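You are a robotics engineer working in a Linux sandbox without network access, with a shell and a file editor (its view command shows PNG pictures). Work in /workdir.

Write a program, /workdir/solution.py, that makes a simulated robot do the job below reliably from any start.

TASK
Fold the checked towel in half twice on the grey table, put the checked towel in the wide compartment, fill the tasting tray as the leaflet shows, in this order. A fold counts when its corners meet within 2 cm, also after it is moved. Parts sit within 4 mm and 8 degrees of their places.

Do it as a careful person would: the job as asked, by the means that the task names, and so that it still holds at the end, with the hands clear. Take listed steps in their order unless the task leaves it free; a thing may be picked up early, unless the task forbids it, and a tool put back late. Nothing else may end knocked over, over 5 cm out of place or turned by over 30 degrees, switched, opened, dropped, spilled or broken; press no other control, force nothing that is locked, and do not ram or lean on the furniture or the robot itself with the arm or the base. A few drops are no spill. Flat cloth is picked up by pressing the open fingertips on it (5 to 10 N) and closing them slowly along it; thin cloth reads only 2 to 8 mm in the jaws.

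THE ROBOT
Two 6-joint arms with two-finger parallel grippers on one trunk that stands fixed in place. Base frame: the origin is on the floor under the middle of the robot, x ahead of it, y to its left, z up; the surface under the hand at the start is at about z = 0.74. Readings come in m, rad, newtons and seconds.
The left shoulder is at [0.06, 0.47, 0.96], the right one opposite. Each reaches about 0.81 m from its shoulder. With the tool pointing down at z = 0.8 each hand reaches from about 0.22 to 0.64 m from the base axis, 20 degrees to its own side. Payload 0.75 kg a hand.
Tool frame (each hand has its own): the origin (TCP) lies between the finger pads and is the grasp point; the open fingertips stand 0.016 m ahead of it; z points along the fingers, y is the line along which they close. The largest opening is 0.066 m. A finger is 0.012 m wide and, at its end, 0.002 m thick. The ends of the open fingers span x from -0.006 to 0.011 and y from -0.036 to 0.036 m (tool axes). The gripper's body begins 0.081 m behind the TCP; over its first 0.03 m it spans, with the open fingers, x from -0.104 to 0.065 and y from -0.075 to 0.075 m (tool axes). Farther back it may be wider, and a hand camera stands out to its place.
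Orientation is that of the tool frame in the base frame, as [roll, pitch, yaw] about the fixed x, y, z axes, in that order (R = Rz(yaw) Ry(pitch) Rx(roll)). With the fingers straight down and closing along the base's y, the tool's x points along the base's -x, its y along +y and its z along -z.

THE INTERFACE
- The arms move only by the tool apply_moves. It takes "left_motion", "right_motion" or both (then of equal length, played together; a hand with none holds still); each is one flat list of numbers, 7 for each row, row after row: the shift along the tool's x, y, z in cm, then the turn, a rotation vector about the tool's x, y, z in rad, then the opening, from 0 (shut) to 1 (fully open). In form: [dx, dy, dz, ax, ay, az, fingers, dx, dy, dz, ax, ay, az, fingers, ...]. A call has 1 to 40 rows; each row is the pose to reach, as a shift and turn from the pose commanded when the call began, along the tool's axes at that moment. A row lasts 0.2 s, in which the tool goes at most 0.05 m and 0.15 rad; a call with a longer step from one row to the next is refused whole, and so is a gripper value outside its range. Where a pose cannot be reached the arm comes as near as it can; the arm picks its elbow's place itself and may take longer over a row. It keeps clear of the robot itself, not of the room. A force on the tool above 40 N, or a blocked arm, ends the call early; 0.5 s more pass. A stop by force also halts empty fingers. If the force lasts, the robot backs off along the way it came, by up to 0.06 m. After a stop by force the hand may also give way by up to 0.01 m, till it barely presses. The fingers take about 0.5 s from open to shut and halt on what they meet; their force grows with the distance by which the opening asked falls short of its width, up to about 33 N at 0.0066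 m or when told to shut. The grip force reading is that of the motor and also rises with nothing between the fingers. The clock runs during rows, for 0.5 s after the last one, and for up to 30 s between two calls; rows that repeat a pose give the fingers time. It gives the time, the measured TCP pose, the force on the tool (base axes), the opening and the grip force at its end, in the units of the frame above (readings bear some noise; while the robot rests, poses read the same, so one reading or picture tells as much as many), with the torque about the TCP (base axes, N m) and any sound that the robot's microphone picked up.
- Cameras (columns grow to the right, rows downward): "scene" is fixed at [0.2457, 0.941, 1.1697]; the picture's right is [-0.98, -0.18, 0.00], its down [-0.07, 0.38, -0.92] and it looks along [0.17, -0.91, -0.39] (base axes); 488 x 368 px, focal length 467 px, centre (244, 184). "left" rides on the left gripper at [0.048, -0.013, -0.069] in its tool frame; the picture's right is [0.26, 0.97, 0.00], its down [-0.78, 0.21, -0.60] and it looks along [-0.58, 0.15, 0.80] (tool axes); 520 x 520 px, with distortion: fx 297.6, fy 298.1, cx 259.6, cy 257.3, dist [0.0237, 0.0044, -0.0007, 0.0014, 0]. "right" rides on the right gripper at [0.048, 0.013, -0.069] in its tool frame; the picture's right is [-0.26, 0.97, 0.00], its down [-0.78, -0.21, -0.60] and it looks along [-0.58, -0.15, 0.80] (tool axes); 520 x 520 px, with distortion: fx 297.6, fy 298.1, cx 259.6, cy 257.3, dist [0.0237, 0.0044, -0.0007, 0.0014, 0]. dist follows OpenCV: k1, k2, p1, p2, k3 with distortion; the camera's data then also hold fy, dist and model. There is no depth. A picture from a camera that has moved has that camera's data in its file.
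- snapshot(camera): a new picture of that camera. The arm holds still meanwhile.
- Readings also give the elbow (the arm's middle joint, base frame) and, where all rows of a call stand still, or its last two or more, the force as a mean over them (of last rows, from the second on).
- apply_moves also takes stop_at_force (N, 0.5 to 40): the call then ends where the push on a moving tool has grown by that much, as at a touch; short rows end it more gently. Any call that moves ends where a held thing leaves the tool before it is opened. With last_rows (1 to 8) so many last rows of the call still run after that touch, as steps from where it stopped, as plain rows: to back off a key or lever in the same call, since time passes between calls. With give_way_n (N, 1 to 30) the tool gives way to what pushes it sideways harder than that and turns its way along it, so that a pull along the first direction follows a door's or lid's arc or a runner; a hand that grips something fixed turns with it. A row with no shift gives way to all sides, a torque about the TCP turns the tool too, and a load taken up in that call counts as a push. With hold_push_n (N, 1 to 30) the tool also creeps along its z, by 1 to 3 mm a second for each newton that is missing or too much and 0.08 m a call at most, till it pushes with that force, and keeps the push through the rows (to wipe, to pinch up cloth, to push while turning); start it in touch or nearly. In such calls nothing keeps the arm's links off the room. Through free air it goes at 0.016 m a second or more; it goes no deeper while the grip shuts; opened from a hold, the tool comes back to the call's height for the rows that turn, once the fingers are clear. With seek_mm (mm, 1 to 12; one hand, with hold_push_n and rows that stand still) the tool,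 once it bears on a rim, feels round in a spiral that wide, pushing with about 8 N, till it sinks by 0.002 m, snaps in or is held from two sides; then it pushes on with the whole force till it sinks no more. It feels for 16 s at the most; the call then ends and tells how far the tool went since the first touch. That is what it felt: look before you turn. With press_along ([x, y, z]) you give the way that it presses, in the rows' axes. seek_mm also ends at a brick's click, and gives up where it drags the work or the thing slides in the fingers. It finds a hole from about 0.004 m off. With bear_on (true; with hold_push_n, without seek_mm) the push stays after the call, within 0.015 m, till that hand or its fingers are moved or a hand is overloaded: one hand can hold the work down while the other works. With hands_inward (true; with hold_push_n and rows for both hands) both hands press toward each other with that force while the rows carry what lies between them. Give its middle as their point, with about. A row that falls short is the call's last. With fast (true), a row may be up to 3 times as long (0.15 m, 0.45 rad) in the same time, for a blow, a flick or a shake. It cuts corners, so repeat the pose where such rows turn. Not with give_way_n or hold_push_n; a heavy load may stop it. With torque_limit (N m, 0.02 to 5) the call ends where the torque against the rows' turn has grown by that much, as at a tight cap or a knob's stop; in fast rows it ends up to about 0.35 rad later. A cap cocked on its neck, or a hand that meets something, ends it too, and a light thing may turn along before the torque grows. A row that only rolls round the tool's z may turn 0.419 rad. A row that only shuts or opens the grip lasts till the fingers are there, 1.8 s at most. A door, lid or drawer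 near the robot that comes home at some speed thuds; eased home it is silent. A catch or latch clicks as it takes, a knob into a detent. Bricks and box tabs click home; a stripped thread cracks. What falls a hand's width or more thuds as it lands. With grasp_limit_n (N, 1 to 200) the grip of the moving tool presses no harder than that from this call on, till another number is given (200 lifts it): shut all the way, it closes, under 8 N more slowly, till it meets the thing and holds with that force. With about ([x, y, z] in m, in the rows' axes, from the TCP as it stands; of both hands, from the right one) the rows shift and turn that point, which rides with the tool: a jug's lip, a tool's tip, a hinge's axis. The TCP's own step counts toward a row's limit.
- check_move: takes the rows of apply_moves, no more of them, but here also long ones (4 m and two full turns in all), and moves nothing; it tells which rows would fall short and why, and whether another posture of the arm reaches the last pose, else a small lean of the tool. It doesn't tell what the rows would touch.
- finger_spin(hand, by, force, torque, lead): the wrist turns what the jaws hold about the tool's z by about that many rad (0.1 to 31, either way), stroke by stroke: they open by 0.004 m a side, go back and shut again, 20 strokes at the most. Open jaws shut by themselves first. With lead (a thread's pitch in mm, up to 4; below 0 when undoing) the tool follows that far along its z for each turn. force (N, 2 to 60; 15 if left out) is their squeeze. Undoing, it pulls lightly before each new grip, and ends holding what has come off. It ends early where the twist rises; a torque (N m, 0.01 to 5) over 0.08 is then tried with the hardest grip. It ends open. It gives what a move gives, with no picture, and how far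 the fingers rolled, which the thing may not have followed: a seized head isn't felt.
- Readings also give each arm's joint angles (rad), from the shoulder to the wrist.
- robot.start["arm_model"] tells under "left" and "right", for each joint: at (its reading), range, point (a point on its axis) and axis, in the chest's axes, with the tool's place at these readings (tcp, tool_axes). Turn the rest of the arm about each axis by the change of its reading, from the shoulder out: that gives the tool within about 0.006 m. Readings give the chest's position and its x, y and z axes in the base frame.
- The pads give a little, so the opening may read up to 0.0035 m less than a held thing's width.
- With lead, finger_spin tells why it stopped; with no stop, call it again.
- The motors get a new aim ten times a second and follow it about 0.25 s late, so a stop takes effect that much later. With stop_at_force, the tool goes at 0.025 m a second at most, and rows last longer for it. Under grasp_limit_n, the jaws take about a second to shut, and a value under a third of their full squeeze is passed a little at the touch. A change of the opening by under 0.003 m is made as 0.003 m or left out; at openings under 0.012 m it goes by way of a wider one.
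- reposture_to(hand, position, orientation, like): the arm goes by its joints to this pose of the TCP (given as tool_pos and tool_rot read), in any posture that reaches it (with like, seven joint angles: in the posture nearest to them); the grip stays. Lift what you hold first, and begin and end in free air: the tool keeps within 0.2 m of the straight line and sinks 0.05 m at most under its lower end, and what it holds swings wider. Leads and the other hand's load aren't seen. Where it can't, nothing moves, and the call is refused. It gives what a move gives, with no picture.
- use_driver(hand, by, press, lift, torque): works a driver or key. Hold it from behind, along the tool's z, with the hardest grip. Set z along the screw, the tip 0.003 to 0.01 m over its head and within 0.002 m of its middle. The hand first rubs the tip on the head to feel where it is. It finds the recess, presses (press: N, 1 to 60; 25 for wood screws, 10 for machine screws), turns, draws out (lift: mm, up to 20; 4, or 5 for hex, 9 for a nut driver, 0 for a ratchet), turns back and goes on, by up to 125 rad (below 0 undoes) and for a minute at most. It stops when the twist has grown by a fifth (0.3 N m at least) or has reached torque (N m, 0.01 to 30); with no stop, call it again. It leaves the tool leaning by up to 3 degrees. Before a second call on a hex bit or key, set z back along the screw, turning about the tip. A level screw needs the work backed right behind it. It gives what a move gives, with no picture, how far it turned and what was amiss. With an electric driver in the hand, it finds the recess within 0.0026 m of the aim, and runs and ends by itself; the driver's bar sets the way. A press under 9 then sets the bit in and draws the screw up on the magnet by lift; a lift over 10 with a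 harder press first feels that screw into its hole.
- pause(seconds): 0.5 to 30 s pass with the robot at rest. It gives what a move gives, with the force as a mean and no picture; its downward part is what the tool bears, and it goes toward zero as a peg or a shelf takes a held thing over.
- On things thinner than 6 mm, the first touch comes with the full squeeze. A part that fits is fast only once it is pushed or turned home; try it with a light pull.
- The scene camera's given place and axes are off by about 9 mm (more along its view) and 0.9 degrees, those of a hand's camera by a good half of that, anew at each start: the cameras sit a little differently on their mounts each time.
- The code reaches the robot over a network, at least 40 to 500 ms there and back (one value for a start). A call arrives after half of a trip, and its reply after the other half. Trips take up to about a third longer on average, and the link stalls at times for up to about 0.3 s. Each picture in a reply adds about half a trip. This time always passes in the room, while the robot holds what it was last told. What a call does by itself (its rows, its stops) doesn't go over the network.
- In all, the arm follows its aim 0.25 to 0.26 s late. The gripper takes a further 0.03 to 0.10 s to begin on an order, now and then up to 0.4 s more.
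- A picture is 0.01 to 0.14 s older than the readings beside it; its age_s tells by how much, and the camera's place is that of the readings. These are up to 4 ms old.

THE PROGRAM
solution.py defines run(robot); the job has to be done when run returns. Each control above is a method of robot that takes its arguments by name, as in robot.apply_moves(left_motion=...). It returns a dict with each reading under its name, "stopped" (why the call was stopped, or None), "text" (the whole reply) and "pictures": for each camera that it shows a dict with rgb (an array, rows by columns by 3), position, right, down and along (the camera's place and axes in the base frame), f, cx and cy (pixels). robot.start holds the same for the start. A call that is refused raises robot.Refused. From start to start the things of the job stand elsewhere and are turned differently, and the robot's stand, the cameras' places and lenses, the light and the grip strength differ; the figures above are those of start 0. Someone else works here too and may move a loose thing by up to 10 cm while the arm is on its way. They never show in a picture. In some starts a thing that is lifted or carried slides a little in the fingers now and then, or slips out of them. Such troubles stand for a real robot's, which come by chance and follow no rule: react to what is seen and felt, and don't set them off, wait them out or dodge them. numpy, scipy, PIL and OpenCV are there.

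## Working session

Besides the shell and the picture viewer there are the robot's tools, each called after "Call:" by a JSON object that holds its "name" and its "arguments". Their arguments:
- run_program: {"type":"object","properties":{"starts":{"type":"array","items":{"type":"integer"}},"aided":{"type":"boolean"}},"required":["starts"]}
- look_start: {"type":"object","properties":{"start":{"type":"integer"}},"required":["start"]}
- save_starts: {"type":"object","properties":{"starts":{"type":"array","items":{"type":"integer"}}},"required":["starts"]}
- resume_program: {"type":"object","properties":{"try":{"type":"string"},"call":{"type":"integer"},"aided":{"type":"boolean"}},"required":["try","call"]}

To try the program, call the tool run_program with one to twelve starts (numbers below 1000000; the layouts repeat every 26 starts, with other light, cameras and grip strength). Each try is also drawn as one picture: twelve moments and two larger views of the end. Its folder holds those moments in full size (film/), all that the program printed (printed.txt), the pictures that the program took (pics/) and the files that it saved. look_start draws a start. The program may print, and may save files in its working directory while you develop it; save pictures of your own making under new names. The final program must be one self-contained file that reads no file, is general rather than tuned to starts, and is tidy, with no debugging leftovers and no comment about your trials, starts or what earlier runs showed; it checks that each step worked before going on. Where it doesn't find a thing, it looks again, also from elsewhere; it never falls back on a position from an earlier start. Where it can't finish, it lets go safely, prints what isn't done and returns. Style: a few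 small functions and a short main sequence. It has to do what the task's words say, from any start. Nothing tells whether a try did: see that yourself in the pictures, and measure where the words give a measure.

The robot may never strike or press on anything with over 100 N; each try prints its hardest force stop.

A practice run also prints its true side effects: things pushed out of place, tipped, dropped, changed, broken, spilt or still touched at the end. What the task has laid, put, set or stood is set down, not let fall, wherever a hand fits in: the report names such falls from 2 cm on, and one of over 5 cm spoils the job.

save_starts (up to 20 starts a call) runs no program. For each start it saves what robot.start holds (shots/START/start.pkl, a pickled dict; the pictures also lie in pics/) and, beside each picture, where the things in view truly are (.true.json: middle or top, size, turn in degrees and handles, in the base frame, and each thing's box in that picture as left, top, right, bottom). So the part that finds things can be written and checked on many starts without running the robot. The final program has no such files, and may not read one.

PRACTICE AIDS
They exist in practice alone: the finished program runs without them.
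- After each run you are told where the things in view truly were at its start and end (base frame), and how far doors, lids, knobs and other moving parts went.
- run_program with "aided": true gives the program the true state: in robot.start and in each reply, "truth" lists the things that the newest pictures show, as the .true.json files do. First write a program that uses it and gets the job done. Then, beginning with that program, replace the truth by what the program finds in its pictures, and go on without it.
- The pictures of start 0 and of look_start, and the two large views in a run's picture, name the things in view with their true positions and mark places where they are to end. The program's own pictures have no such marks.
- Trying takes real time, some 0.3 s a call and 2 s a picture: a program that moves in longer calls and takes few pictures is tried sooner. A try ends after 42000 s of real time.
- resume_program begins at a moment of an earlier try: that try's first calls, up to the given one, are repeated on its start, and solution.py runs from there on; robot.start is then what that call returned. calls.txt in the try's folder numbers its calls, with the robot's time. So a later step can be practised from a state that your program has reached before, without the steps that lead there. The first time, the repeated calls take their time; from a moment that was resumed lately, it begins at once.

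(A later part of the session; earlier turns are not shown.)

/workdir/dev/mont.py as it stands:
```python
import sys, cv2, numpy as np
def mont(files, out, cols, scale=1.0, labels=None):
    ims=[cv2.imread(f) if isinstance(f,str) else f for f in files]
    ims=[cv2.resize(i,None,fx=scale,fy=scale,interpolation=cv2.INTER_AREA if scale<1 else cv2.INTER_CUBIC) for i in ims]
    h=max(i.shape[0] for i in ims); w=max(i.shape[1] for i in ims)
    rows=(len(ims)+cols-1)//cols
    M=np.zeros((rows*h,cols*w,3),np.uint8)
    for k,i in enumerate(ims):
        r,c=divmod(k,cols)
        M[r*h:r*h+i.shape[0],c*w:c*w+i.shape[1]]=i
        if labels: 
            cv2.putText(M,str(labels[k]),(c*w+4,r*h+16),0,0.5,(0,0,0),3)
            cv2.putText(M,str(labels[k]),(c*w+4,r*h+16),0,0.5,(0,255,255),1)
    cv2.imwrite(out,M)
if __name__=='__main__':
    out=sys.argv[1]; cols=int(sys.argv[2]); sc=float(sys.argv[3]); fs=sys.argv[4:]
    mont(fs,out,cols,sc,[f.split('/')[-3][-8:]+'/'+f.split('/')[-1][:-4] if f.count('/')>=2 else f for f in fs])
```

Call:
{"name": "run_program", "arguments": {"starts": [0,1,2,4,7,8,10,11,12,16,3,9], "aided": true}}

```text
start 0: the program ran to its end; ended at 173 s after 103 calls; force stops 0; side effects: none; picture: runs/024_start0/film.png
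truly, at the start (base frame, m): checked towel middle [0.386, 0.019, 0.741], its own corners [[0.231, -0.188, 0.741], [0.532, -0.186, 0.741], [0.535, 0.216, 0.741], [0.233, 0.214, 0.742]], 100% lying open; grey table top [0.585, -0.05, 0.74], turned -90.0 degrees; wide compartment top [0.41, -0.396, 0.748], turned -90.0 degrees; honey pot middle [0.7, 0.238, 0.77], turned 88.0 degrees; honey dipper middle [0.509, 0.302, 0.803], turned -83.0 degrees; pot lid middle [0.434, 0.385, 0.753], turned 16.0 degrees; pale honey jar middle [0.325, 0.314, 0.765], turned 99.0 degrees; amber honey jar middle [0.415, 0.292, 0.765], turned 18.0 degrees; dark honey jar middle [0.494, 0.485, 0.765], turned 90.0 degrees; tasting tray middle [0.41, -0.355, 0.755], turned -90.0 degrees; dipper stand middle [0.509, 0.302, 0.755], turned -83.0 degrees
truly, at the end (base frame, m): checked towel middle [0.406, -0.406, 0.754], its own corners [[0.324, -0.336, 0.755], [0.32, -0.328, 0.752], [0.318, -0.322, 0.751], [0.324, -0.315, 0.749]], 26% lying open; grey table top [0.585, -0.05, 0.74], turned -90.0 degrees; wide compartment top [0.41, -0.396, 0.748], turned -90.0 degrees; honey pot middle [0.7, 0.238, 0.77], turned 88.0 degrees; honey dipper middle [0.509, 0.302, 0.803], turned -83.0 degrees; pot lid middle [0.434, 0.385, 0.753], turned 16.0 degrees; pale honey jar middle [0.325, 0.314, 0.765], turned 99.0 degrees; amber honey jar middle [0.415, 0.292, 0.765], turned 18.0 degrees; dark honey jar middle [0.494, 0.485, 0.765], turned 90.0 degrees; tasting tray middle [0.41, -0.355, 0.755], turned -90.0 degrees; dipper stand middle [0.509, 0.302, 0.755], turned -83.0 degrees

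start 1: the program ran to its end; ended at 184 s after 106 calls; force stops 0; side effects: none; picture: runs/024_start1/film.png
truly, at the start (base frame, m): checked towel middle [0.48, 0.02, 0.741], its own corners [[0.328, -0.19, 0.741], [0.629, -0.183, 0.741], [0.625, 0.22, 0.741], [0.324, 0.213, 0.742]], 100% lying open; grey table top [0.585, -0.05, 0.74], turned -90.0 degrees; wide compartment top [0.41, -0.396, 0.748], turned -90.0 degrees; honey pot middle [0.614, 0.449, 0.77], turned -18.0 degrees; honey dipper middle [0.644, 0.265, 0.803], turned -70.0 degrees; pot lid middle [0.452, 0.298, 0.753], turned -119.0 degrees; pale honey jar middle [0.333, 0.37, 0.765], turned 72.0 degrees; amber honey jar middle [0.756, 0.31, 0.765], turned 130.0 degrees; dark honey jar middle [0.284, 0.282, 0.765], turned 132.0 degrees; tasting tray middle [0.41, -0.355, 0.755], turned -90.0 degrees; folded teal t-shirt middle [0.44, 1.047, 0.771], turned -89.0 degrees
truly, at the end (base frame, m): checked towel middle [0.399, -0.408, 0.753], its own corners [[0.309, -0.343, 0.754], [0.305, -0.329, 0.751], [0.298, -0.339, 0.751], [0.306, -0.338, 0.749]], 27% lying open; grey table top [0.585, -0.05, 0.74], turned -90.0 degrees; wide compartment top [0.41, -0.396, 0.748], turned -90.0 degrees; honey dipper middle [0.644, 0.265, 0.803], turned -70.0 degrees; pot lid middle [0.452, 0.298, 0.753], turned -119.0 degrees; pale honey jar middle [0.333, 0.37, 0.765], turned 72.0 degrees; amber honey jar middle [0.756, 0.31, 0.765], turned 130.0 degrees; dark honey jar middle [0.284, 0.282, 0.765], turned 132.0 degrees; tasting tray middle [0.41, -0.355, 0.755], turned -90.0 degrees; dipper stand middle [0.644, 0.265, 0.755], turned -70.0 degrees

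start 2: the program ran to its end; ended at 182 s after 104 calls; force stops 0; side effects: none; picture: runs/024_start2/film.png
truly, at the start (base frame, m): checked towel middle [0.42, 0.031, 0.741], its own corners [[0.262, -0.174, 0.741], [0.563, -0.177, 0.741], [0.572, 0.226, 0.741], [0.27, 0.229, 0.742]], 100% lying open; grey table top [0.585, -0.05, 0.74], turned -90.0 degrees; wide compartment top [0.41, -0.396, 0.748], turned -90.0 degrees; honey pot middle [0.365, 0.304, 0.77], turned -171.0 degrees; honey dipper middle [0.666, 0.231, 0.803], turned -117.0 degrees; pot lid middle [0.309, 0.447, 0.753], turned 61.0 degrees; pale honey jar middle [0.483, 0.307, 0.765], turned 149.0 degrees; amber honey jar middle [0.667, 0.34, 0.765], turned 56.0 degrees; dark honey jar middle [0.457, 0.492, 0.765], turned 52.0 degrees; tasting tray middle [0.41, -0.355, 0.755], turned -90.0 degrees; folded teal t-shirt middle [0.44, 1.047, 0.771], turned -89.0 degrees; folded teal t-shirt middle [0.432, 1.05, 0.75], turned -91.0 degrees
truly, at the end (base frame, m): checked towel middle [0.431, -0.421, 0.759], its own corners [[0.349, -0.368, 0.754], [0.338, -0.374, 0.752], [0.32, -0.378, 0.75], [0.322, -0.375, 0.749]], 22% lying open; grey table top [0.585, -0.05, 0.74], turned -90.0 degrees; wide compartment top [0.41, -0.396, 0.748], turned -90.0 degrees; honey pot middle [0.365, 0.304, 0.77], turned -171.0 degrees; honey dipper middle [0.666, 0.231, 0.803], turned -117.0 degrees; pot lid middle [0.309, 0.447, 0.753], turned 61.0 degrees; pale honey jar middle [0.483, 0.307, 0.765], turned 149.0 degrees; amber honey jar middle [0.667, 0.34, 0.765], turned 56.0 degrees; dark honey jar middle [0.457, 0.492, 0.765], turned 52.0 degrees; tasting tray middle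 [0.41, -0.355, 0.755], turned -90.0 degrees; dipper stand middle [0.666, 0.231, 0.755], turned -117.0 degrees

start 4: the program ran to its end; ended at 184 s after 102 calls; force stops 0; side effects: none; picture: runs/024_start4/film.png
truly, at the start (base frame, m): checked towel middle [0.462, 0.022, 0.741], its own corners [[0.3, -0.18, 0.741], [0.601, -0.188, 0.741], [0.617, 0.215, 0.741], [0.316, 0.223, 0.742]], 100% lying open; grey table top [0.585, -0.05, 0.74], turned -90.0 degrees; wide compartment top [0.41, -0.396, 0.748], turned -90.0 degrees; honey pot middle [0.474, 0.424, 0.77], turned -62.0 degrees; honey dipper middle [0.674, 0.144, 0.803], turned -103.0 degrees; pot lid middle [0.487, 0.31, 0.753], turned 34.0 degrees; pale honey jar middle [0.394, 0.392, 0.765], turned -95.0 degrees; amber honey jar middle [0.397, 0.304, 0.765], turned -113.0 degrees; dark honey jar middle [0.296, 0.408, 0.765], turned -2.0 degrees; dipper stand middle [0.674, 0.144, 0.755], turned -103.0 degrees; tasting tray middle [0.41, -0.355, 0.755], turned -90.0 degrees
truly, at the end (base frame, m): checked towel middle [0.389, -0.405, 0.754], its own corners [[0.342, -0.31, 0.756], [0.284, -0.316, 0.749], [0.326, -0.324, 0.751], [0.333, -0.318, 0.749]], 27% lying open; grey table top [0.585, -0.05, 0.74], turned -90.0 degrees; wide compartment top [0.41, -0.396, 0.748], turned -90.0 degrees; honey pot middle [0.474, 0.424, 0.77], turned -62.0 degrees; honey dipper middle [0.674, 0.144, 0.803], turned -103.0 degrees; pot lid middle [0.487, 0.31, 0.753], turned 34.0 degrees; pale honey jar middle [0.394, 0.392, 0.765], turned -95.0 degrees; amber honey jar middle [0.397, 0.304, 0.765], turned -113.0 degrees; dark honey jar middle [0.296, 0.408, 0.765], turned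 -2.0 degrees; tasting tray middle [0.41, -0.355, 0.755], turned -90.0 degrees; dipper stand middle [0.674, 0.144, 0.755], turned -103.0 degrees; tray leaflet middle [0.728, -0.188, 0.873], turned -89.0 degrees

start 7: the program ran to its end; ended at 176 s after 98 calls; force stops 0; side effects: none; picture: runs/024_start7/film.png
truly, at the start (base frame, m): checked towel middle [0.385, 0.02, 0.741], its own corners [[0.222, -0.181, 0.741], [0.523, -0.191, 0.741], [0.541, 0.211, 0.741], [0.24, 0.221, 0.742]], 100% lying open; grey table top [0.585, -0.05, 0.74], turned -90.0 degrees; wide compartment top [0.41, -0.396, 0.748], turned -90.0 degrees; honey pot middle [0.682, 0.295, 0.77], turned -131.0 degrees; honey dipper middle [0.577, 0.281, 0.803], turned -73.0 degrees; pot lid middle [0.525, 0.463, 0.753], turned 140.0 degrees; pale honey jar middle [0.265, 0.456, 0.765], turned -29.0 degrees; amber honey jar middle [0.281, 0.349, 0.765], turned -156.0 degrees; dark honey jar middle [0.52, 0.371, 0.765], turned 172.0 degrees; tasting tray middle [0.41, -0.355, 0.755], turned -90.0 degrees; tray leaflet middle [0.746, -0.07, 0.873], turned -106.0 degrees; folded teal t-shirt middle [0.44, 1.047, 0.771], turned -89.0 degrees; folded teal t-shirt middle [0.432, 1.05, 0.75], turned -91.0 degrees
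truly, at the end (base frame, m): checked towel middle [0.4, -0.402, 0.753], its own corners [[0.314, -0.333, 0.754], [0.32, -0.318, 0.752], [0.313, -0.314, 0.751], [0.32, -0.306, 0.749]], 27% lying open; grey table top [0.585, -0.05, 0.74], turned -90.0 degrees; wide compartment top [0.41, -0.396, 0.748], turned -90.0 degrees; honey pot middle [0.682, 0.295, 0.77], turned -131.0 degrees; honey dipper middle [0.577, 0.281, 0.803], turned -73.0 degrees; pot lid middle [0.525, 0.463, 0.753], turned 140.0 degrees; pale honey jar middle [0.265, 0.456, 0.765], turned -29.0 degrees; amber honey jar middle [0.281, 0.349, 0.765], turned -156.0 degrees; dark honey jar middle [0.52, 0.371, 0.765], turned 172.0 degrees; tasting tray middle [0.41, -0.355, 0.755], turned -90.0 degrees; dipper stand middle [0.577, 0.281, 0.755], turned -73.0 degrees; tray leaflet middle [0.746, -0.07, 0.873], turned -106.0 degrees

start 8: the program ran to its end; ended at 176 s after 109 calls; force stops 0; side effects: none; picture: runs/024_start8/film.png
truly, at the start (base frame, m): checked towel middle [0.38, 0.028, 0.741], its own corners [[0.225, -0.179, 0.741], [0.526, -0.177, 0.741], [0.529, 0.225, 0.741], [0.227, 0.223, 0.742]], 100% lying open; grey table top [0.585, -0.05, 0.74], turned -90.0 degrees; wide compartment top [0.41, -0.396, 0.748], turned -90.0 degrees; honey pot middle [0.63, 0.374, 0.77], turned 82.0 degrees; honey dipper middle [0.668, 0.259, 0.803], turned -72.0 degrees; pot lid middle [0.385, 0.382, 0.753], turned -141.0 degrees; pale honey jar middle [0.503, 0.323, 0.765], turned 35.0 degrees; amber honey jar middle [0.291, 0.337, 0.765], turned -97.0 degrees; dark honey jar middle [0.299, 0.424, 0.765], turned 160.0 degrees; tasting tray middle [0.41,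 -0.355, 0.755], turned -90.0 degrees; folded teal t-shirt middle [0.44, 1.047, 0.771], turned -89.0 degrees; folded teal t-shirt middle [0.432, 1.05, 0.75], turned -91.0 degrees
truly, at the end (base frame, m): checked towel middle [0.406, -0.412, 0.755], its own corners [[0.311, -0.349, 0.753], [0.32, -0.333, 0.753], [0.314, -0.335, 0.749], [0.334, -0.315, 0.749]], 26% lying open; grey table top [0.585, -0.05, 0.74], turned -90.0 degrees; wide compartment top [0.41, -0.396, 0.748], turned -90.0 degrees; honey pot middle [0.63, 0.374, 0.77], turned 82.0 degrees; pot lid middle [0.385, 0.382, 0.753], turned -141.0 degrees; pale honey jar middle [0.503, 0.323, 0.765], turned 35.0 degrees; amber honey jar middle [0.291, 0.337, 0.765], turned -97.0 degrees; dark honey jar middle [0.299, 0.424, 0.765], turned 160.0 degrees; tasting tray middle [0.41, -0.355, 0.755], turned -90.0 degrees; dipper stand middle [0.668, 0.259, 0.755], turned -72.0 degrees

start 10: the program ran to its end; ended at 173 s after 98 calls; force stops 0; side effects: none; picture: runs/024_start10/film.png
truly, at the start (base frame, m): checked towel middle [0.452, 0.021, 0.741], its own corners [[0.284, -0.176, 0.741], [0.585, -0.193, 0.741], [0.613, 0.209, 0.741], [0.312, 0.226, 0.742]], 100% lying open; grey table top [0.585, -0.05, 0.74], turned -90.0 degrees; wide compartment top [0.41, -0.396, 0.748], turned -90.0 degrees; honey pot middle [0.518, 0.412, 0.77], turned 23.0 degrees; honey dipper middle [0.709, 0.218, 0.803], turned -79.0 degrees; pot lid middle [0.411, 0.337, 0.753], turned -27.0 degrees; pale honey jar middle [0.432, 0.421, 0.765], turned -64.0 degrees; amber honey jar middle [0.3, 0.295, 0.765], turned 69.0 degrees; dark honey jar middle [0.354, 0.461, 0.765], turned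 -122.0 degrees; tasting tray middle [0.41, -0.355, 0.755], turned -90.0 degrees
truly, at the end (base frame, m): checked towel middle [0.333, 0.026, 0.747], its own corners [[0.395, 0.142, 0.745], [0.362, 0.046, 0.743], [0.385, 0.13, 0.742], [0.38, 0.127, 0.741]], 26% lying open; grey table top [0.585, -0.05, 0.74], turned -90.0 degrees; wide compartment top [0.41, -0.397, 0.748], turned -90.0 degrees; honey pot middle [0.518, 0.412, 0.77], turned 23.0 degrees; honey dipper middle [0.709, 0.218, 0.803], turned -79.0 degrees; pot lid middle [0.411, 0.337, 0.753], turned -27.0 degrees; pale honey jar middle [0.432, 0.421, 0.765], turned -64.0 degrees; amber honey jar middle [0.3, 0.295, 0.765], turned 69.0 degrees; dark honey jar middle [0.354, 0.461, 0.765], turned -122.0 degrees; tasting tray middle [0.41, -0.356, 0.755], turned -90.0 degrees; dipper stand middle [0.709, 0.218, 0.755], turned -79.0 degrees; tray leaflet middle [0.76, -0.054, 0.873], turned -89.0 degrees

start 11: the program ran to its end; ended at 187 s after 108 calls; force stops 0; side effects: none; picture: runs/024_start11/film.png
truly, at the start (base frame, m): checked towel middle [0.427, 0.018, 0.741], its own corners [[0.266, -0.185, 0.741], [0.568, -0.191, 0.741], [0.581, 0.211, 0.741], [0.28, 0.217, 0.742]], 100% lying open; grey table top [0.585, -0.05, 0.74], turned -90.0 degrees; wide compartment top [0.41, -0.396, 0.748], turned -90.0 degrees; honey pot middle [0.707, 0.265, 0.77], turned 35.0 degrees; honey dipper middle [0.589, 0.307, 0.803], turned -94.0 degrees; pot lid middle [0.451, 0.29, 0.753], turned -8.0 degrees; pale honey jar middle [0.381, 0.463, 0.765], turned -114.0 degrees; amber honey jar middle [0.36, 0.35, 0.765], turned 134.0 degrees; dark honey jar middle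 [0.257, 0.417, 0.765], turned 152.0 degrees; dipper stand middle [0.589, 0.307, 0.755], turned -94.0 degrees; tasting tray middle [0.41, -0.355, 0.755], turned -90.0 degrees; tray leaflet middle [0.73, -0.164, 0.873], turned -95.0 degrees
truly, at the end (base frame, m): checked towel middle [0.403, -0.405, 0.754], its own corners [[0.312, -0.341, 0.754], [0.315, -0.327, 0.752], [0.313, -0.321, 0.75], [0.319, -0.314, 0.749]], 26% lying open; grey table top [0.585, -0.05, 0.74], turned -90.0 degrees; wide compartment top [0.41, -0.396, 0.748], turned -90.0 degrees; honey pot middle [0.707, 0.265, 0.77], turned 35.0 degrees; honey dipper middle [0.589, 0.307, 0.803], turned -94.0 degrees; pot lid middle [0.451, 0.29, 0.753], turned -8.0 degrees; pale honey jar middle [0.381, 0.463, 0.765], turned -114.0 degrees; amber honey jar middle [0.36, 0.35, 0.765], turned 134.0 degrees; dark honey jar middle [0.257, 0.417, 0.765], turned 152.0 degrees; tasting tray middle [0.41, -0.355, 0.755], turned -90.0 degrees; dipper stand middle [0.589, 0.307, 0.755], turned -94.0 degrees; tray leaflet middle [0.73, -0.164, 0.873], turned -95.0 degrees

start 12: the program ran to its end; ended at 162 s after 104 calls; force stops 0; side effects: none; picture: runs/024_start12/film.png
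truly, at the start (base frame, m): checked towel middle [0.43, 0.017, 0.741], its own corners [[0.268, -0.185, 0.741], [0.569, -0.193, 0.741], [0.585, 0.209, 0.741], [0.284, 0.217, 0.742]], 100% lying open; grey table top [0.585, -0.05, 0.74], turned -90.0 degrees; wide compartment top [0.41, -0.396, 0.748], turned -90.0 degrees; honey pot middle [0.705, 0.286, 0.77], turned -153.0 degrees; honey dipper middle [0.655, 0.168, 0.803], turned -121.0 degrees; pot lid middle [0.473, 0.356, 0.753], turned 59.0 degrees; pale honey jar middle [0.351, 0.438, 0.765], turned 7.0 degrees; amber honey jar middle [0.562, 0.395, 0.765], turned -128.0 degrees; dark honey jar middle [0.337, 0.318, 0.765], turned -52.0 degrees; tasting tray middle [0.41, -0.355, 0.755], turned -90.0 degrees; dipper stand middle [0.655, 0.168, 0.755], turned -121.0 degrees
truly, at the end (base frame, m): checked towel middle [0.408, -0.409, 0.753], its own corners [[0.321, -0.333, 0.754], [0.327, -0.328, 0.752], [0.315, -0.33, 0.751], [0.32, -0.325, 0.749]], 26% lying open; grey table top [0.585, -0.05, 0.74], turned -90.0 degrees; wide compartment top [0.41, -0.396, 0.748], turned -90.0 degrees; pot lid middle [0.473, 0.356, 0.753], turned 59.0 degrees; pale honey jar middle [0.351, 0.438, 0.765], turned 7.0 degrees; amber honey jar middle [0.562, 0.395, 0.765], turned -128.0 degrees; dark honey jar middle [0.337, 0.318, 0.765], turned -52.0 degrees; tasting tray middle [0.41, -0.355, 0.755], turned -90.0 degrees; tray leaflet middle [0.756, -0.189, 0.873], turned -91.0 degrees

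start 16: the program ran to its end; ended at 186 s after 107 calls; force stops 0; side effects: none; picture: runs/024_start16/film.png
truly, at the start (base frame, m): checked towel middle [0.42, 0.031, 0.741], its own corners [[0.262, -0.174, 0.741], [0.563, -0.177, 0.741], [0.572, 0.226, 0.741], [0.27, 0.229, 0.742]], 100% lying open; grey table top [0.585, -0.05, 0.74], turned -90.0 degrees; wide compartment top [0.41, -0.396, 0.748], turned -90.0 degrees; honey pot middle [0.335, 0.293, 0.77], turned -9.0 degrees; honey dipper middle [0.671, 0.173, 0.803], turned -52.0 degrees; pot lid middle [0.465, 0.32, 0.753], turned -61.0 degrees; pale honey jar middle [0.68, 0.457, 0.765], turned -27.0 degrees; amber honey jar middle [0.389, 0.493, 0.765], turned 122.0 degrees; dark honey jar middle [0.316, 0.402, 0.765], turned 35.0 degrees; dipper stand middle [0.671, 0.173, 0.755], turned -52.0 degrees; tasting tray middle [0.41, -0.355, 0.755], turned -90.0 degrees
truly, at the end (base frame, m): checked towel middle [0.409, -0.405, 0.754], its own corners [[0.322, -0.333, 0.756], [0.332, -0.32, 0.753], [0.317, -0.324, 0.751], [0.323, -0.319, 0.749]], 26% lying open; grey table top [0.585, -0.05, 0.74], turned -90.0 degrees; wide compartment top [0.41, -0.396, 0.748], turned -90.0 degrees; honey pot middle [0.335, 0.293, 0.77], turned -9.0 degrees; honey dipper middle [0.671, 0.173, 0.803], turned -52.0 degrees; pale honey jar middle [0.68, 0.457, 0.765], turned -27.0 degrees; amber honey jar middle [0.389, 0.493, 0.765], turned 122.0 degrees; dark honey jar middle [0.316, 0.402, 0.765], turned 35.0 degrees; tasting tray middle [0.41, -0.355, 0.755], turned -90.0 degrees; tray leaflet middle [0.746, -0.191, 0.873], turned -79.0 degrees

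start 3: the program ran to its end; ended at 199 s after 108 calls; force stops 0; side effects: none; picture: runs/024_start3/film.png
truly, at the start (base frame, m): checked towel middle [0.488, 0.018, 0.741], its own corners [[0.335, -0.191, 0.741], [0.637, -0.185, 0.741], [0.634, 0.217, 0.741], [0.333, 0.212, 0.742]], 100% lying open; grey table top [0.635, -0.05, 0.74], turned -90.0 degrees; wide compartment top [0.46, -0.396, 0.748], turned -90.0 degrees; honey pot middle [0.486, 0.451, 0.77], turned 77.0 degrees; honey dipper middle [0.536, 0.269, 0.803], turned -107.0 degrees; pot lid middle [0.63, 0.417, 0.753], turned 37.0 degrees; pale honey jar middle [0.763, 0.255, 0.765], turned -23.0 degrees; amber honey jar middle [0.444, 0.35, 0.765], turned -157.0 degrees; dark honey jar middle [0.79, 0.327, 0.765], turned 4.0 degrees; dipper stand middle [0.536, 0.269, 0.755], turned -107.0 degrees; tasting tray middle [0.46, -0.355, 0.755], turned -90.0 degrees
truly, at the end (base frame, m): checked towel middle [0.461, -0.35, 0.757], its own corners [[0.371, -0.334, 0.757], [0.374, -0.315, 0.769], [0.464, -0.182, 0.757], [0.473, -0.193, 0.761]], 39% lying open; grey table top [0.635, -0.05, 0.74], turned -90.0 degrees; wide compartment top [0.46, -0.396, 0.748], turned -90.0 degrees; honey pot middle [0.486, 0.451, 0.77], turned 77.0 degrees; honey dipper middle [0.536, 0.269, 0.803], turned -107.0 degrees; pot lid middle [0.63, 0.417, 0.753], turned 37.0 degrees; pale honey jar middle [0.763, 0.255, 0.765], turned -23.0 degrees; amber honey jar middle [0.444, 0.35, 0.765], turned -157.0 degrees; tasting tray middle [0.46, -0.355, 0.755], turned -90.0 degrees; dipper stand middle [0.536, 0.269, 0.755], turned -107.0 degrees

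start 9: the program ran to its end; ended at 212 s after 104 calls; force stops 0; side effects: none; picture: runs/024_start9/film.png
truly, at the start (base frame, m): checked towel middle [0.492, 0.026, 0.741], its own corners [[0.342, -0.185, 0.741], [0.644, -0.175, 0.741], [0.635, 0.227, 0.741], [0.334, 0.217, 0.742]], 100% lying open; grey table top [0.635, -0.05, 0.74], turned -90.0 degrees; wide compartment top [0.46, -0.396, 0.748], turned -90.0 degrees; honey pot middle [0.457, 0.305, 0.77], turned 117.0 degrees; honey dipper middle [0.745, 0.237, 0.803], turned -91.0 degrees; pot lid middle [0.557, 0.351, 0.753], turned 171.0 degrees; pale honey jar middle [0.63, 0.435, 0.765], turned 59.0 degrees; amber honey jar middle [0.382, 0.456, 0.765], turned -79.0 degrees; dark honey jar middle [0.334, 0.383, 0.765], turned -154.0 degrees; tasting tray middle [0.46, -0.355, 0.755], turned -90.0 degrees; dipper stand middle [0.745, 0.237, 0.755], turned -91.0 degrees
truly, at the end (base frame, m): checked towel middle [0.43, -0.082, 0.745], its own corners [[0.381, -0.01, 0.746], [0.358, 0.007, 0.744], [0.354, 0.014, 0.742], [0.359, 0.014, 0.741]], 27% lying open; grey table top [0.635, -0.05, 0.74], turned -90.0 degrees; wide compartment top [0.46, -0.396, 0.748], turned -90.0 degrees; honey pot middle [0.457, 0.305, 0.77], turned 117.0 degrees; honey dipper middle [0.745, 0.237, 0.803], turned -91.0 degrees; pot lid middle [0.557, 0.351, 0.753], turned 171.0 degrees; pale honey jar middle [0.63, 0.435, 0.765], turned 59.0 degrees; amber honey jar middle [0.382, 0.456, 0.765], turned -79.0 degrees; dark honey jar middle [0.334, 0.383, 0.765], turned -154.0 degrees; tasting tray middle [0.46, -0.355, 0.755], turned -90.0 degrees; tray leaflet middle [0.782, -0.237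, 0.873], turned -83.0 degrees; dipper stand middle [0.745, 0.237, 0.755], turned -91.0 degrees
```

```bash
cd /workdir/dev; cat rep2.py; python3 rep2.py 024 0 1 2 4 7 8 10 11 12 16 3 9
```

```text
"""compact: per tag, corners relative to c2 (mm) and the largest gap"""
import sys,re,ast,numpy as np
run=sys.argv[1]
for s in sys.argv[2:]:
    out=[]
    for l in open(f'/workdir/runs/{run}_start{s}/out.txt').read().split('\n'):
        l=l.replace('np.complex128','').replace('np.float64','').replace(', ',',')
        if '|' in l and 'gaps' in l:
            tag=l.split()[0]; c=np.array(ast.literal_eval(l.split('|')[1].strip())); d=lambda i,j:'%d,%d'%tuple((c[i]-c[j])[:2])
            if tag in('fold1','crease1','retry'): out.append(f'{tag} R {d(1,0)} L {d(2,3)};')
            elif tag=='top': out.append(f'top c2 {c[2][0]},{c[2][1]};')
            elif tag not in('down','pinched','twisted'):
                g=max(np.linalg.norm(c[i]-c[j]) for i in range(4) for j in range(4)); out.append(f'\n   {tag} [{g:.0f}] c0 {d(0,2)} c1 {d(1,2)} c3 {d(3,2)} @{c[2][0]},{c[2][1]} dz{np.ptp(c[:,2])};')
        elif l.startswith(' pinch'): out.append('w'+','.join(re.findall(r'\((0\.\d+),',l.split('->')[-1]))+';')
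        elif l.startswith('  see'): out.append('see'+l[5:]+';') if 'right' not in l and 'left' not in l else None
        elif l.startswith(' stop'): out.append('STOP;') if 'held' not in l else None
        elif l.startswith(('gauge','  press','  at','  File','    ')): pass
        elif l: out.append(l.strip()[:110]+';')
    print(' '.join(out))
0 ('a',(0.003,15,0.011),'AB'); w0.0023,0.0023; fold1 R 8,7 L 2,7; w0.0039; top c2 422,-4; v 50 1.4; 
   shed [19] c0 -10,-15 c1 0,-3 c3 -2,-7 @422,-4 dz6; see pack (-3-8j) -6 0.88; 
   fold2 [16] c0 -11,-9 c1 0,-2 c3 -2,-7 @427,32 dz8; see pack (-4-7j) -4 0.8; see pack (6+0j) 83 0.91; w0.0074; 
   liftA [14] c0 8,-10 c1 2,-1 c3 6,-2 @284,27 dz7; 
   laidA [15] c0 8,-10 c1 2,-2 c3 6,-2 @286,19 dz8; see pack (7-0j) 82 0.98; w0.0032; 
   liftB [14] c0 9,-9 c1 3,-2 c3 6,-1 @290,14 dz7; 
   end [22] c0 6,-14 c1 2,-6 c3 6,7 @318,-322 dz6; see pack (-0-1j) 84 1.2;
1 ('b',(0.004,15,0.011),'BC'); w0.0041,0.0023; fold1 R 11,7 L 4,8; w0.0052; top c2 422,16; v 36 1.7; 
   shed [14] c0 -4,-10 c1 9,-8 c3 -4,-7 @420,21 dz6; see pack (-3-8j) -2 0.98; 
   fold2 [12] c0 -1,-9 c1 10,-6 c3 -2,-8 @410,66 dz5; see pack (-4-8j) 8 0.73; see pack (11+1j) 87 0.83; w0.0032; 
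   liftB [13] c0 10,-2 c1 8,9 c3 8,-4 @273,10 dz5; 
   laidB [14] c0 10,-3 c1 8,9 c3 8,-5 @274,-1 dz5; see pack (6-1j) 87 1.1; w0.0038; 
   liftC [15] c0 11,-4 c1 8,10 c3 7,-4 @278,-37 dz5; 
   end [15] c0 11,-4 c1 7,10 c3 8,1 @298,-339 dz5; see pack (7+1j) 87 1.23;
2 ('c',(0.0035,25,0.011),'CD'); w0.0021,0.0027; fold1 R -14,4 L 5,2; w0.005; top c2 415,14; v 38 1.0; 
   shed [51] c0 16,-47 c1 3,-19 c3 -6,-1 @415,15 dz1; see pack (7+46j) -12 0.8; 
   fold2 [51] c0 16,-47 c1 3,-19 c3 -6,-1 @415,15 dz1; see pack (7+46j) -12 0.79; see pack (-45-1j) 90 0.7; w0.007; 
   liftC [33] c0 29,14 c1 16,5 c3 1,-3 @302,-21 dz5; 
   laidC [34] c0 30,14 c1 17,5 c3 1,-3 @298,-36 dz5; see pack (-45+8j) 93 0.67; w0.0054; 
   liftD [34] c0 30,15 c1 17,6 c3 1,-2 @300,-42 dz5; 
   end [31] c0 29,10 c1 18,4 c3 2,3 @320,-378 dz5; see pack (-54+46j) 97 0.5;
4 ('d',(0.0035,15,0.014),'DA'); w0.002,0.002; fold1 R 6,8 L -2,7; w0.0078; top c2 429,-23; v 16 1.2; 
   shed [60] c0 10,-59 c1 6,-33 c3 1,-7 @429,-22 dz14; see pack (-14+48j) -7 0.8; 
   fold2 [53] c0 18,-9 c1 5,42 c3 0,-7 @429,-19 dz7; see pack (-23-1j) -5 0.86; see pack (3-17j) 87 0.53; w0.0077; 
   liftD [62] c0 17,18 c1 -42,0 c3 7,2 @303,-2 dz5; 
   laidD [64] c0 20,15 c1 -43,3 c3 7,1 @310,-7 dz3; see pack (-4-16j) 86 0.59; w0.0084; 
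   liftA [65] c0 21,16 c1 -42,2 c3 7,1 @311,-12 dz4; 
   end [59] c0 16,14 c1 -42,8 c3 7,6 @326,-324 dz7; see pack (-8-19j) 79 0.71;
7 ('a',(0.004,25,0.008),'AC'); w0.0024,0.0021; fold1 R 8,7 L 2,10; w0.0054; top c2 424,13; v 38 1.5; 
   shed [15] c0 -2,-15 c1 5,-12 c3 -3,-8 @422,16 dz5; see pack (-4-5j) 0 0.96; 
   fold2 [14] c0 -2,-14 c1 5,-12 c3 -3,-8 @422,16 dz5; see pack (-4-4j) 0 0.95; see pack (8-0j) 87 1.07; w0.0096; 
   liftA [14] c0 14,-2 c1 11,4 c3 8,-2 @295,12 dz5; 
   laidA [15] c0 14,-3 c1 12,3 c3 8,-2 @297,-2 dz5; see pack (9+0j) 88 1.14; w0.0081; 
   liftC [18] c0 8,-15 c1 10,-1 c3 6,2 @310,-29 dz5; 
   end [28] c0 1,-19 c1 7,-4 c3 7,8 @313,-314 dz5; see pack (8-2j) 85 1.22;
8 ('b',(0.003,25,0.008),'BD'); w0.0046,0.0024; fold1 R 11,16 L -11,14; w0.0046; top c2 416,16; v 38 1.0; 
   shed [18] c0 -4,-8 c1 7,-8 c3 10,-15 @416,17 dz5; see pack (-3-5j) 1 0.98; 
   fold2 [19] c0 -4,-2 c1 7,-7 c3 10,-14 @416,16 dz4; see pack (-3-6j) 1 1.03; see pack (7-0j) 88 0.97; w0.003; 
   liftB [21] c0 3,-7 c1 8,6 c3 15,10 @309,8 dz5; 
   laidB [21] c0 3,-7 c1 8,4 c3 15,9 @312,-1 dz5; see pack (7-1j) 87 1.13; w0.0059; 
   liftD [20] c0 4,-5 c1 7,6 c3 14,11 @314,-14 dz5; 
   end [41] c0 -3,-14 c1 6,2 c3 20,20 @314,-335 dz4; see pack (7+0j) 89 0.99;
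10 ('c',(0.0035,15,0.008),'CA'); w0.0021,0.0024; fold1 R 1,56 L 6,2; w0.0033; top c2 414,6; v 20 0.6; 
   shed [89] c0 12,-28 c1 -42,-78 c3 -6,-1 @414,45 dz35; see pack (-7-15j) -2 0.66; 
   fold2 [103] c0 15,10 c1 -42,-76 c3 -6,-1 @415,119 dz3; see pack (-7-118j) -12 0.06; see pack (-89-172j) 105 0.04; w0.0; carry 0.035 None [0.0]; 
   liftC [102] c0 10,12 c1 -23,-84 c3 -5,-3 @385,130 dz4; carry 0.01 None [0.0]; 
   laidC [102] c0 10,12 c1 -23,-84 c3 -5,-3 @385,130 dz4; see pack (-90-172j) 104 0.05; w0.0; carry 0.035 None [0.0]; 
   liftA [102] c0 10,12 c1 -23,-84 c3 -5,-3 @385,130 dz4; carry 0.022 None [0.0]; 
   end [102] c0 10,12 c1 -23,-84 c3 -5,-3 @385,130 dz4; see pack (-119-471j) 105 -0.1;
11 ('d',(0.004,25,0.014),'DB'); w0.0022,0.0022; fold1 R 5,8 L -1,7; w0.0051; top c2 432,15; v 36 1.6; 
   shed [10] c0 -5,-8 c1 0,-4 c3 2,-7 @432,15 dz5; see pack (-3-3j) 1 1.0; 
   fold2 [10] c0 -6,-2 c1 0,-4 c3 1,-7 @433,19 dz6; see pack (-1-7j) 1 1.04; see pack (8-1j) 88 1.05; w0.008; 
   liftD [9] c0 6,-5 c1 5,-1 c3 7,1 @302,10 dz5; 
   laidD [9] c0 6,-6 c1 5,-1 c3 7,2 @307,2 dz5; see pack (6-2j) 89 1.12; w0.0032; 
   liftB [10] c0 5,-8 c1 4,-1 c3 6,1 @313,-7 dz5; 
   end [28] c0 -1,-20 c1 2,-6 c3 6,7 @313,-321 dz5; see pack (8-1j) 87 0.94;
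12 ('a',(0.0035,25,0.014),'AD'); w0.0025,0.0021; fold1 R 7,6 L 2,6; w0.0044; top c2 418,9; v 38 1.7; 
   shed [21] c0 2,-17 c1 10,-18 c3 -2,-6 @418,9 dz5; see pack (-6-3j) -1 0.94; 
   fold2 [19] c0 2,-9 c1 9,-17 c3 -2,-5 @418,9 dz5; see pack (-6-5j) -1 0.92; see pack (6-3j) 89 0.98; w0.0085; 
   liftA [18] c0 10,1 c1 15,10 c3 6,-1 @299,11 dz5; 
   laidA [18] c0 11,-1 c1 16,8 c3 6,-2 @303,2 dz5; see pack (5-2j) 90 1.09; w0.009; 
   liftD [16] c0 10,-1 c1 14,8 c3 6,-1 @304,-2 dz5; 
   end [12] c0 6,-3 c1 12,2 c3 5,5 @315,-330 dz5; see pack (6-2j) 84 1.19;
16 ('b',(0.0035,15,0.011),'BA'); w0.0021,0.0024; fold1 R 5,7 L 6,7; w0.0045; top c2 414,16; v 38 0.9; 
   shed [21] c0 8,-17 c1 12,-17 c3 -5,-6 @410,24 dz6; see pack (-0-8j) -2 0.98; 
   fold2 [23] c0 8,-12 c1 13,-17 c3 -6,-5 @410,24 dz6; see pack (-2-6j) -1 0.99; see pack (8-2j) 87 1.12; w0.0081; 
   liftB [20] c0 14,6 c1 17,11 c3 6,-5 @294,3 dz6; 
   laidB [21] c0 15,4 c1 18,10 c3 6,-6 @297,-3 dz6; see pack (6-1j) 87 1.17; w0.0081; 
   liftA [20] c0 15,3 c1 18,9 c3 6,-5 @298,-3 dz6; 
   end [17] c0 5,-9 c1 15,4 c3 6,5 @317,-324 dz7; see pack (5-3j) 85 1.17;
3 ('c',(0.003,15,0.014),'CB'); w0.002,0.0022; fold1 R 27,16 L 6,21; w0.0047; top c2 476,19; v 34 1.7; 
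   shed [25] c0 -19,2 c1 6,2 c3 -7,-18 @472,24 dz4; see pack (1-6j) 1 0.84; 
   fold2 [25] c0 -19,4 c1 5,2 c3 -8,-18 @474,43 dz4; see pack (-1-7j) 1 0.89; see pack (5-5j) 91 0.76; w0.0; carry 0.035 None [0.0]; 
   liftC [26] c0 -5,-19 c1 -2,6 c3 18,-7 @338,20 dz4; carry 0.01 None [0.0]; 
   laidC [26] c0 -5,-19 c1 -2,6 c3 18,-7 @338,20 dz4; see pack (8-1j) 89 0.95; w0.0022; 
   liftB [27] c0 -5,-20 c1 -3,4 c3 18,-7 @339,18 dz4; 
   end [178] c0 -93,-152 c1 -90,-133 c3 9,-11 @464,-182 dz12; see pack (2-2j) 84 0.99;
9 ('d',(0.004,15,0.008),'DC'); w0.002,0.002; fold1 R 7,8 L 0,6; w0.0044; top c2 456,14; v 38 0.8; 
   shed [36] c0 -24,-27 c1 -6,-4 c3 0,-7 @459,14 dz5; see pack (-12+27j) 4 0.68; 
   fold2 [34] c0 -17,-29 c1 -6,-3 c3 -1,-6 @463,40 dz5; see pack (-18-0j) 5 0.68; see pack (-8-13j) 85 0.53; w0.0037; 
   liftD [35] c0 28,-21 c1 3,-6 c3 6,-1 @349,30 dz5; 
   laidD [35] c0 27,-22 c1 4,-6 c3 6,-1 @351,16 dz5; see pack (1-13j) 87 0.6; w0.0; carry 0.035 None [0.0]; 
   liftC [36] c0 27,-24 c1 4,-7 c3 5,0 @354,14 dz5; carry 0.022 None [0.0]; 
   end [36] c0 27,-24 c1 4,-7 c3 5,0 @354,14 dz5; see pack (-55-316j) 104 -0.1;
```

```bash
cd /workdir/dev; cat tagpics.py; cat ../runs/024_start4/out.txt | head -20; cat ../runs/024_start9/out.txt | head -20
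```

```text
"""tagpics.py RUN cols scale spec starts : spec = tag:cam[:box],...  last picture of that camera before the tag's scene shot"""
import sys,cv2,pickle,numpy as np
from mont import mont
run,cols,sc,spec=sys.argv[1],int(sys.argv[2]),float(sys.argv[3]),sys.argv[4]; ims=[];names=[]
for s in sys.argv[5:]:
    log=pickle.load(open(f'/workdir/runs/{run}_start{s}/log.pkl','rb'))
    for sp in spec.split(','):
        tag,cam,*box=sp.split(':'); last=None; got=None
        for e in log[1:]:
            if e[0]=='snapshot' and e[1]['camera'][0]==cam: last=e[2]['pictures'][e[1]['camera']]['rgb']
            if e[0]=='keep' and e[1]==tag and got is None: got=last
        i=np.zeros((520,520,3),np.uint8) if got is None else (got[::-1,::-1,::-1] if cam!='s' else got[...,::-1])
        if box: x,y,w=map(int,box[0].split('/')); i=i[y:y+w,x:x+w]
        ims.append(cv2.resize(i,(400,400),interpolation=cv2.INTER_AREA if i.shape[0]>400 else cv2.INTER_CUBIC)); names.append(f'{s} {tag}')
mont(ims,'/workdir/dev/m.png',cols,sc,names)
4 ('d', (0.0035, 15, 0.014), 'DA')
gauge (0.0046-0.0048j) (-0.004+0.0009j)
 pinch [([3, -1, 4], 10, 0.1), ([4, 2, 1], 8, -0.2)] -> [(0.002, [5, -1, 4], 10), (0.002, [4, 4, 1], 9)]
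fold1 56.3 top 0.756 open 0.53 gaps | [[428, -177, 741], [434, -169, 743], [429, 233, 742], [431, 226, 741]]
  see right (-7+25j) -2 0.08
 pinch [([2, 2, 2], 7, 0.4)] -> [(0.0078, [8, 1, 4], 9)]
top 80.0 top 0.924 open 0.27 gaps | [[433, -209, 861], [432, -217, 883], [429, -23, 742], [429, -31, 741]]
  see left (3+1j) -6 1.31
v 16 1.2
down 86.9 top 0.771 open 0.24 gaps | [[437, -88, 749], [438, -71, 751], [429, -22, 742], [430, -29, 741]]
  at (2-1j) (351-47j) 0
shed 93.4 top 0.772 open 0.24 gaps | [[439, -81, 748], [435, -55, 755], [429, -22, 743], [430, -29, 741]]
  see pack (-14+48j) -7 0.8
fold2 106.4 top 0.784 open 0.26 gaps | [[447, -28, 748], [434, 23, 742], [429, -19, 742], [429, -26, 741]]
  see pack (-23-1j) -5 0.86
twisted 123.1 top 0.784 open 0.27 gaps | [[308, 28, 748], [256, 12, 742], [299, 9, 742], [307, 10, 741]]
  see pack (3-17j) 87 0.53
 pinch [([1, 1, 0], 7, 0.5)] -> [(0.0077, [7, -4, 3], 9)]
liftD 146.2 top 0.796 open 0.24 gaps | [[320, 16, 746], [261, -2, 741], [303, -2, 742], [310, 0, 741]]
laidD 158.4 top 0.785 open 0.26 gaps | [[330, 8, 744], [267, -4, 741], [310, -7, 742], [317, -6, 741]]
9 ('d', (0.004, 15, 0.008), 'DC')
gauge (0.004+0.0016j) (0.0022-0.0003j)
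 stop stopped in row 12 (right hand): the held thing lef [0.0065, 0.0061]
 pinch [([4, -1, 1], 10, -0.0), ([2, 4, 2], 11, -0.3)] -> [(0.002, [6, -2, 2], 0), (0.002, [5, 6, 2], 1)]
fold1 66.4 top 0.755 open 0.53 gaps | [[464, -175, 741], [471, -167, 743], [471, 235, 742], [471, 229, 741]]
  see right (-1+0j) -2 1.36
 pinch [([2, 3, 1], 8, 0.1)] -> [(0.0044, [4, -1, 3], 7)]
top 91.3 top 0.932 open 0.32 gaps | [[425, -203, 844], [400, -233, 872], [456, 14, 742], [455, 7, 741]]
  see left (3-6j) -5 1.45
v 38 0.8
down 99.4 top 0.799 open 0.27 gaps | [[430, -63, 778], [445, -66, 775], [459, 14, 742], [459, 7, 741]]
  at (1-0j) (376-39j) 0
shed 108.2 top 0.768 open 0.28 gaps | [[435, -13, 746], [453, 10, 744], [459, 14, 743], [459, 7, 741]]
  see pack (-12+27j) 4 0.68
fold2 124.3 top 0.768 open 0.26 gaps | [[446, 11, 746], [457, 37, 744], [463, 40, 743], [462, 34, 741]]
  see pack (-18-0j) 5 0.68
twisted 143.9 top 0.768 open 0.26 gaps | [[376, 19, 746], [352, 36, 744], [349, 42, 743], [355, 41, 741]]
  see pack (-8-13j) 85 0.53
 pinch [([1, 1, 0], 8, 0.6)] -> [(0.0037, [6, -2, 3], 7)]
liftD 171.2 top 0.801 open 0.24 gaps | [[377, 9, 746], [352, 24, 744], [349, 30, 743], [355, 29, 741]]
```

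```bash
cd /workdir/dev; ls ../runs/024_start4/pics | head -60 | tr '\n' ' '; python3 tagpics.py 024 5 0.8 fold1:s,top:l,down:l,shed:l,shed:r 4 9 11 2
```

```text
000_left.json 000_left.png 000_right.json 000_right.png 000_scene.json 000_scene.png 002_left.json 002_left.png 003_right.json 003_right.png 005_left.json 005_left.png 006_right.json 006_right.png 009_left.json 009_left.png 010_right.json 010_right.png 013_left.json 013_left.png 014_right.json 014_right.png 016_left.json 016_left.png 017_right.json 017_right.png 020_left.json 020_left.png 021_right.json 021_right.png 035_scene.json 035_scene.png 037_left.json 037_left.png 038_right.json 038_right.png 048_left.json 048_left.png 049_scene.json 049_scene.png 053_left.json 053_left.png 054_scene.json 054_scene.png 057_left.json 057_left.png 060_right.json 060_right.png 061_scene.json 061_scene.png 067_left.json 067_left.png 070_right.json 070_right.png 071_scene.json 071_scene.png 081_right.json 081_right.png 082_scene.json 082_scene.png 
```

View /workdir/dev/m.png

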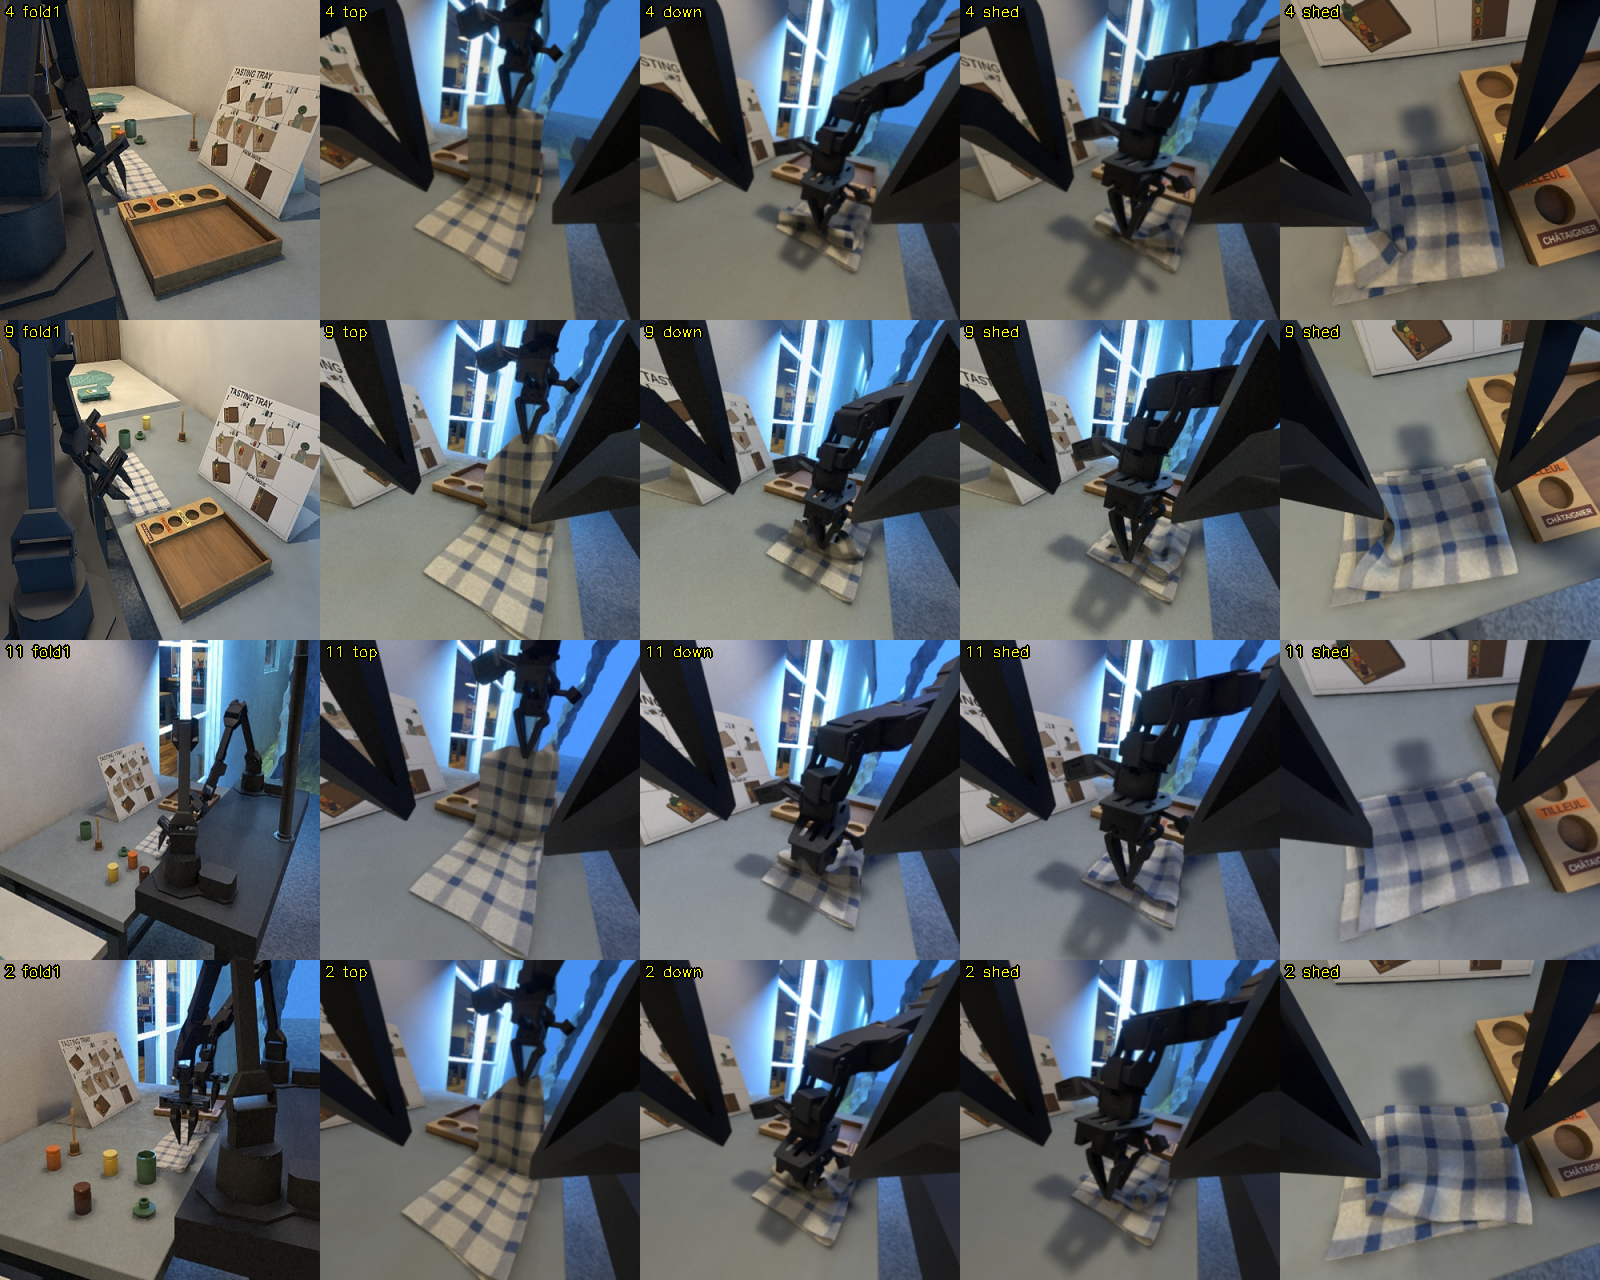

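```bash
cd /workdir/dev; cat replay.py | head -40; python3 mont.py m.png 4 0.75 ../runs/024_start4/pics/037_left.png ../runs/024_start4/pics/038_right.png $(ls ../runs/024_start9/pics/*_left.png | sed -n 8p) $(ls ../runs/024_start9/pics/*_right.png | sed -n 8p); grep -h "see right" ../runs/024_start*/out.txt
```

```text
import pickle, numpy as np, lib
from lib import *
class Rb: pass
def load(d): return pickle.load(open(f'/workdir/runs/{d}/log.pkl','rb'))
def replay(d):
    log=load(d); r=Rb(); r.start=log[0][1]
    arms={n:Arm(r,n) for n in('left','right')}; views=[]
    for e in log[1:]:
        if e[0]=='keep':
            if e[1]=='calib':
                for n,(o,m) in e[2].items(): arms[n].offsets,arms[n].remount=o,m
                for v in views: v.update()
        elif e[0]=='snapshot':
            n=e[1]['camera']
            if n in arms:
                v=View(e[2]['pictures'][n],arms[n]); v.truth={t['name']:t for t in e[2].get('truth',[])}; v.n=e[3]; views.append(v)
        elif 'time' in e[2]:
            for a in arms.values(): a.read(e[2])
    return log,arms,views
def kept(log,tag): return [e[2] for e in log if e[0]=='keep' and e[1]==tag]
  see right (-3+1j) -3 1.45
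  see right (-3+1j) -2 1.47
  see right (-8-54j) -4 0.8
  see right (1+5j) 0 0.29
  see right (-2+0j) -2 1.41
  see right (-1-1j) -2 1.43
  see right (2+0j) -6 1.0
  see right (-1+1j) -2 1.31
  see right (-7+25j) -2 0.08
  see right (1+3j) 0 1.43
  see right (-0-1j) 0 1.31
  see right (-1+0j) -2 1.36
```

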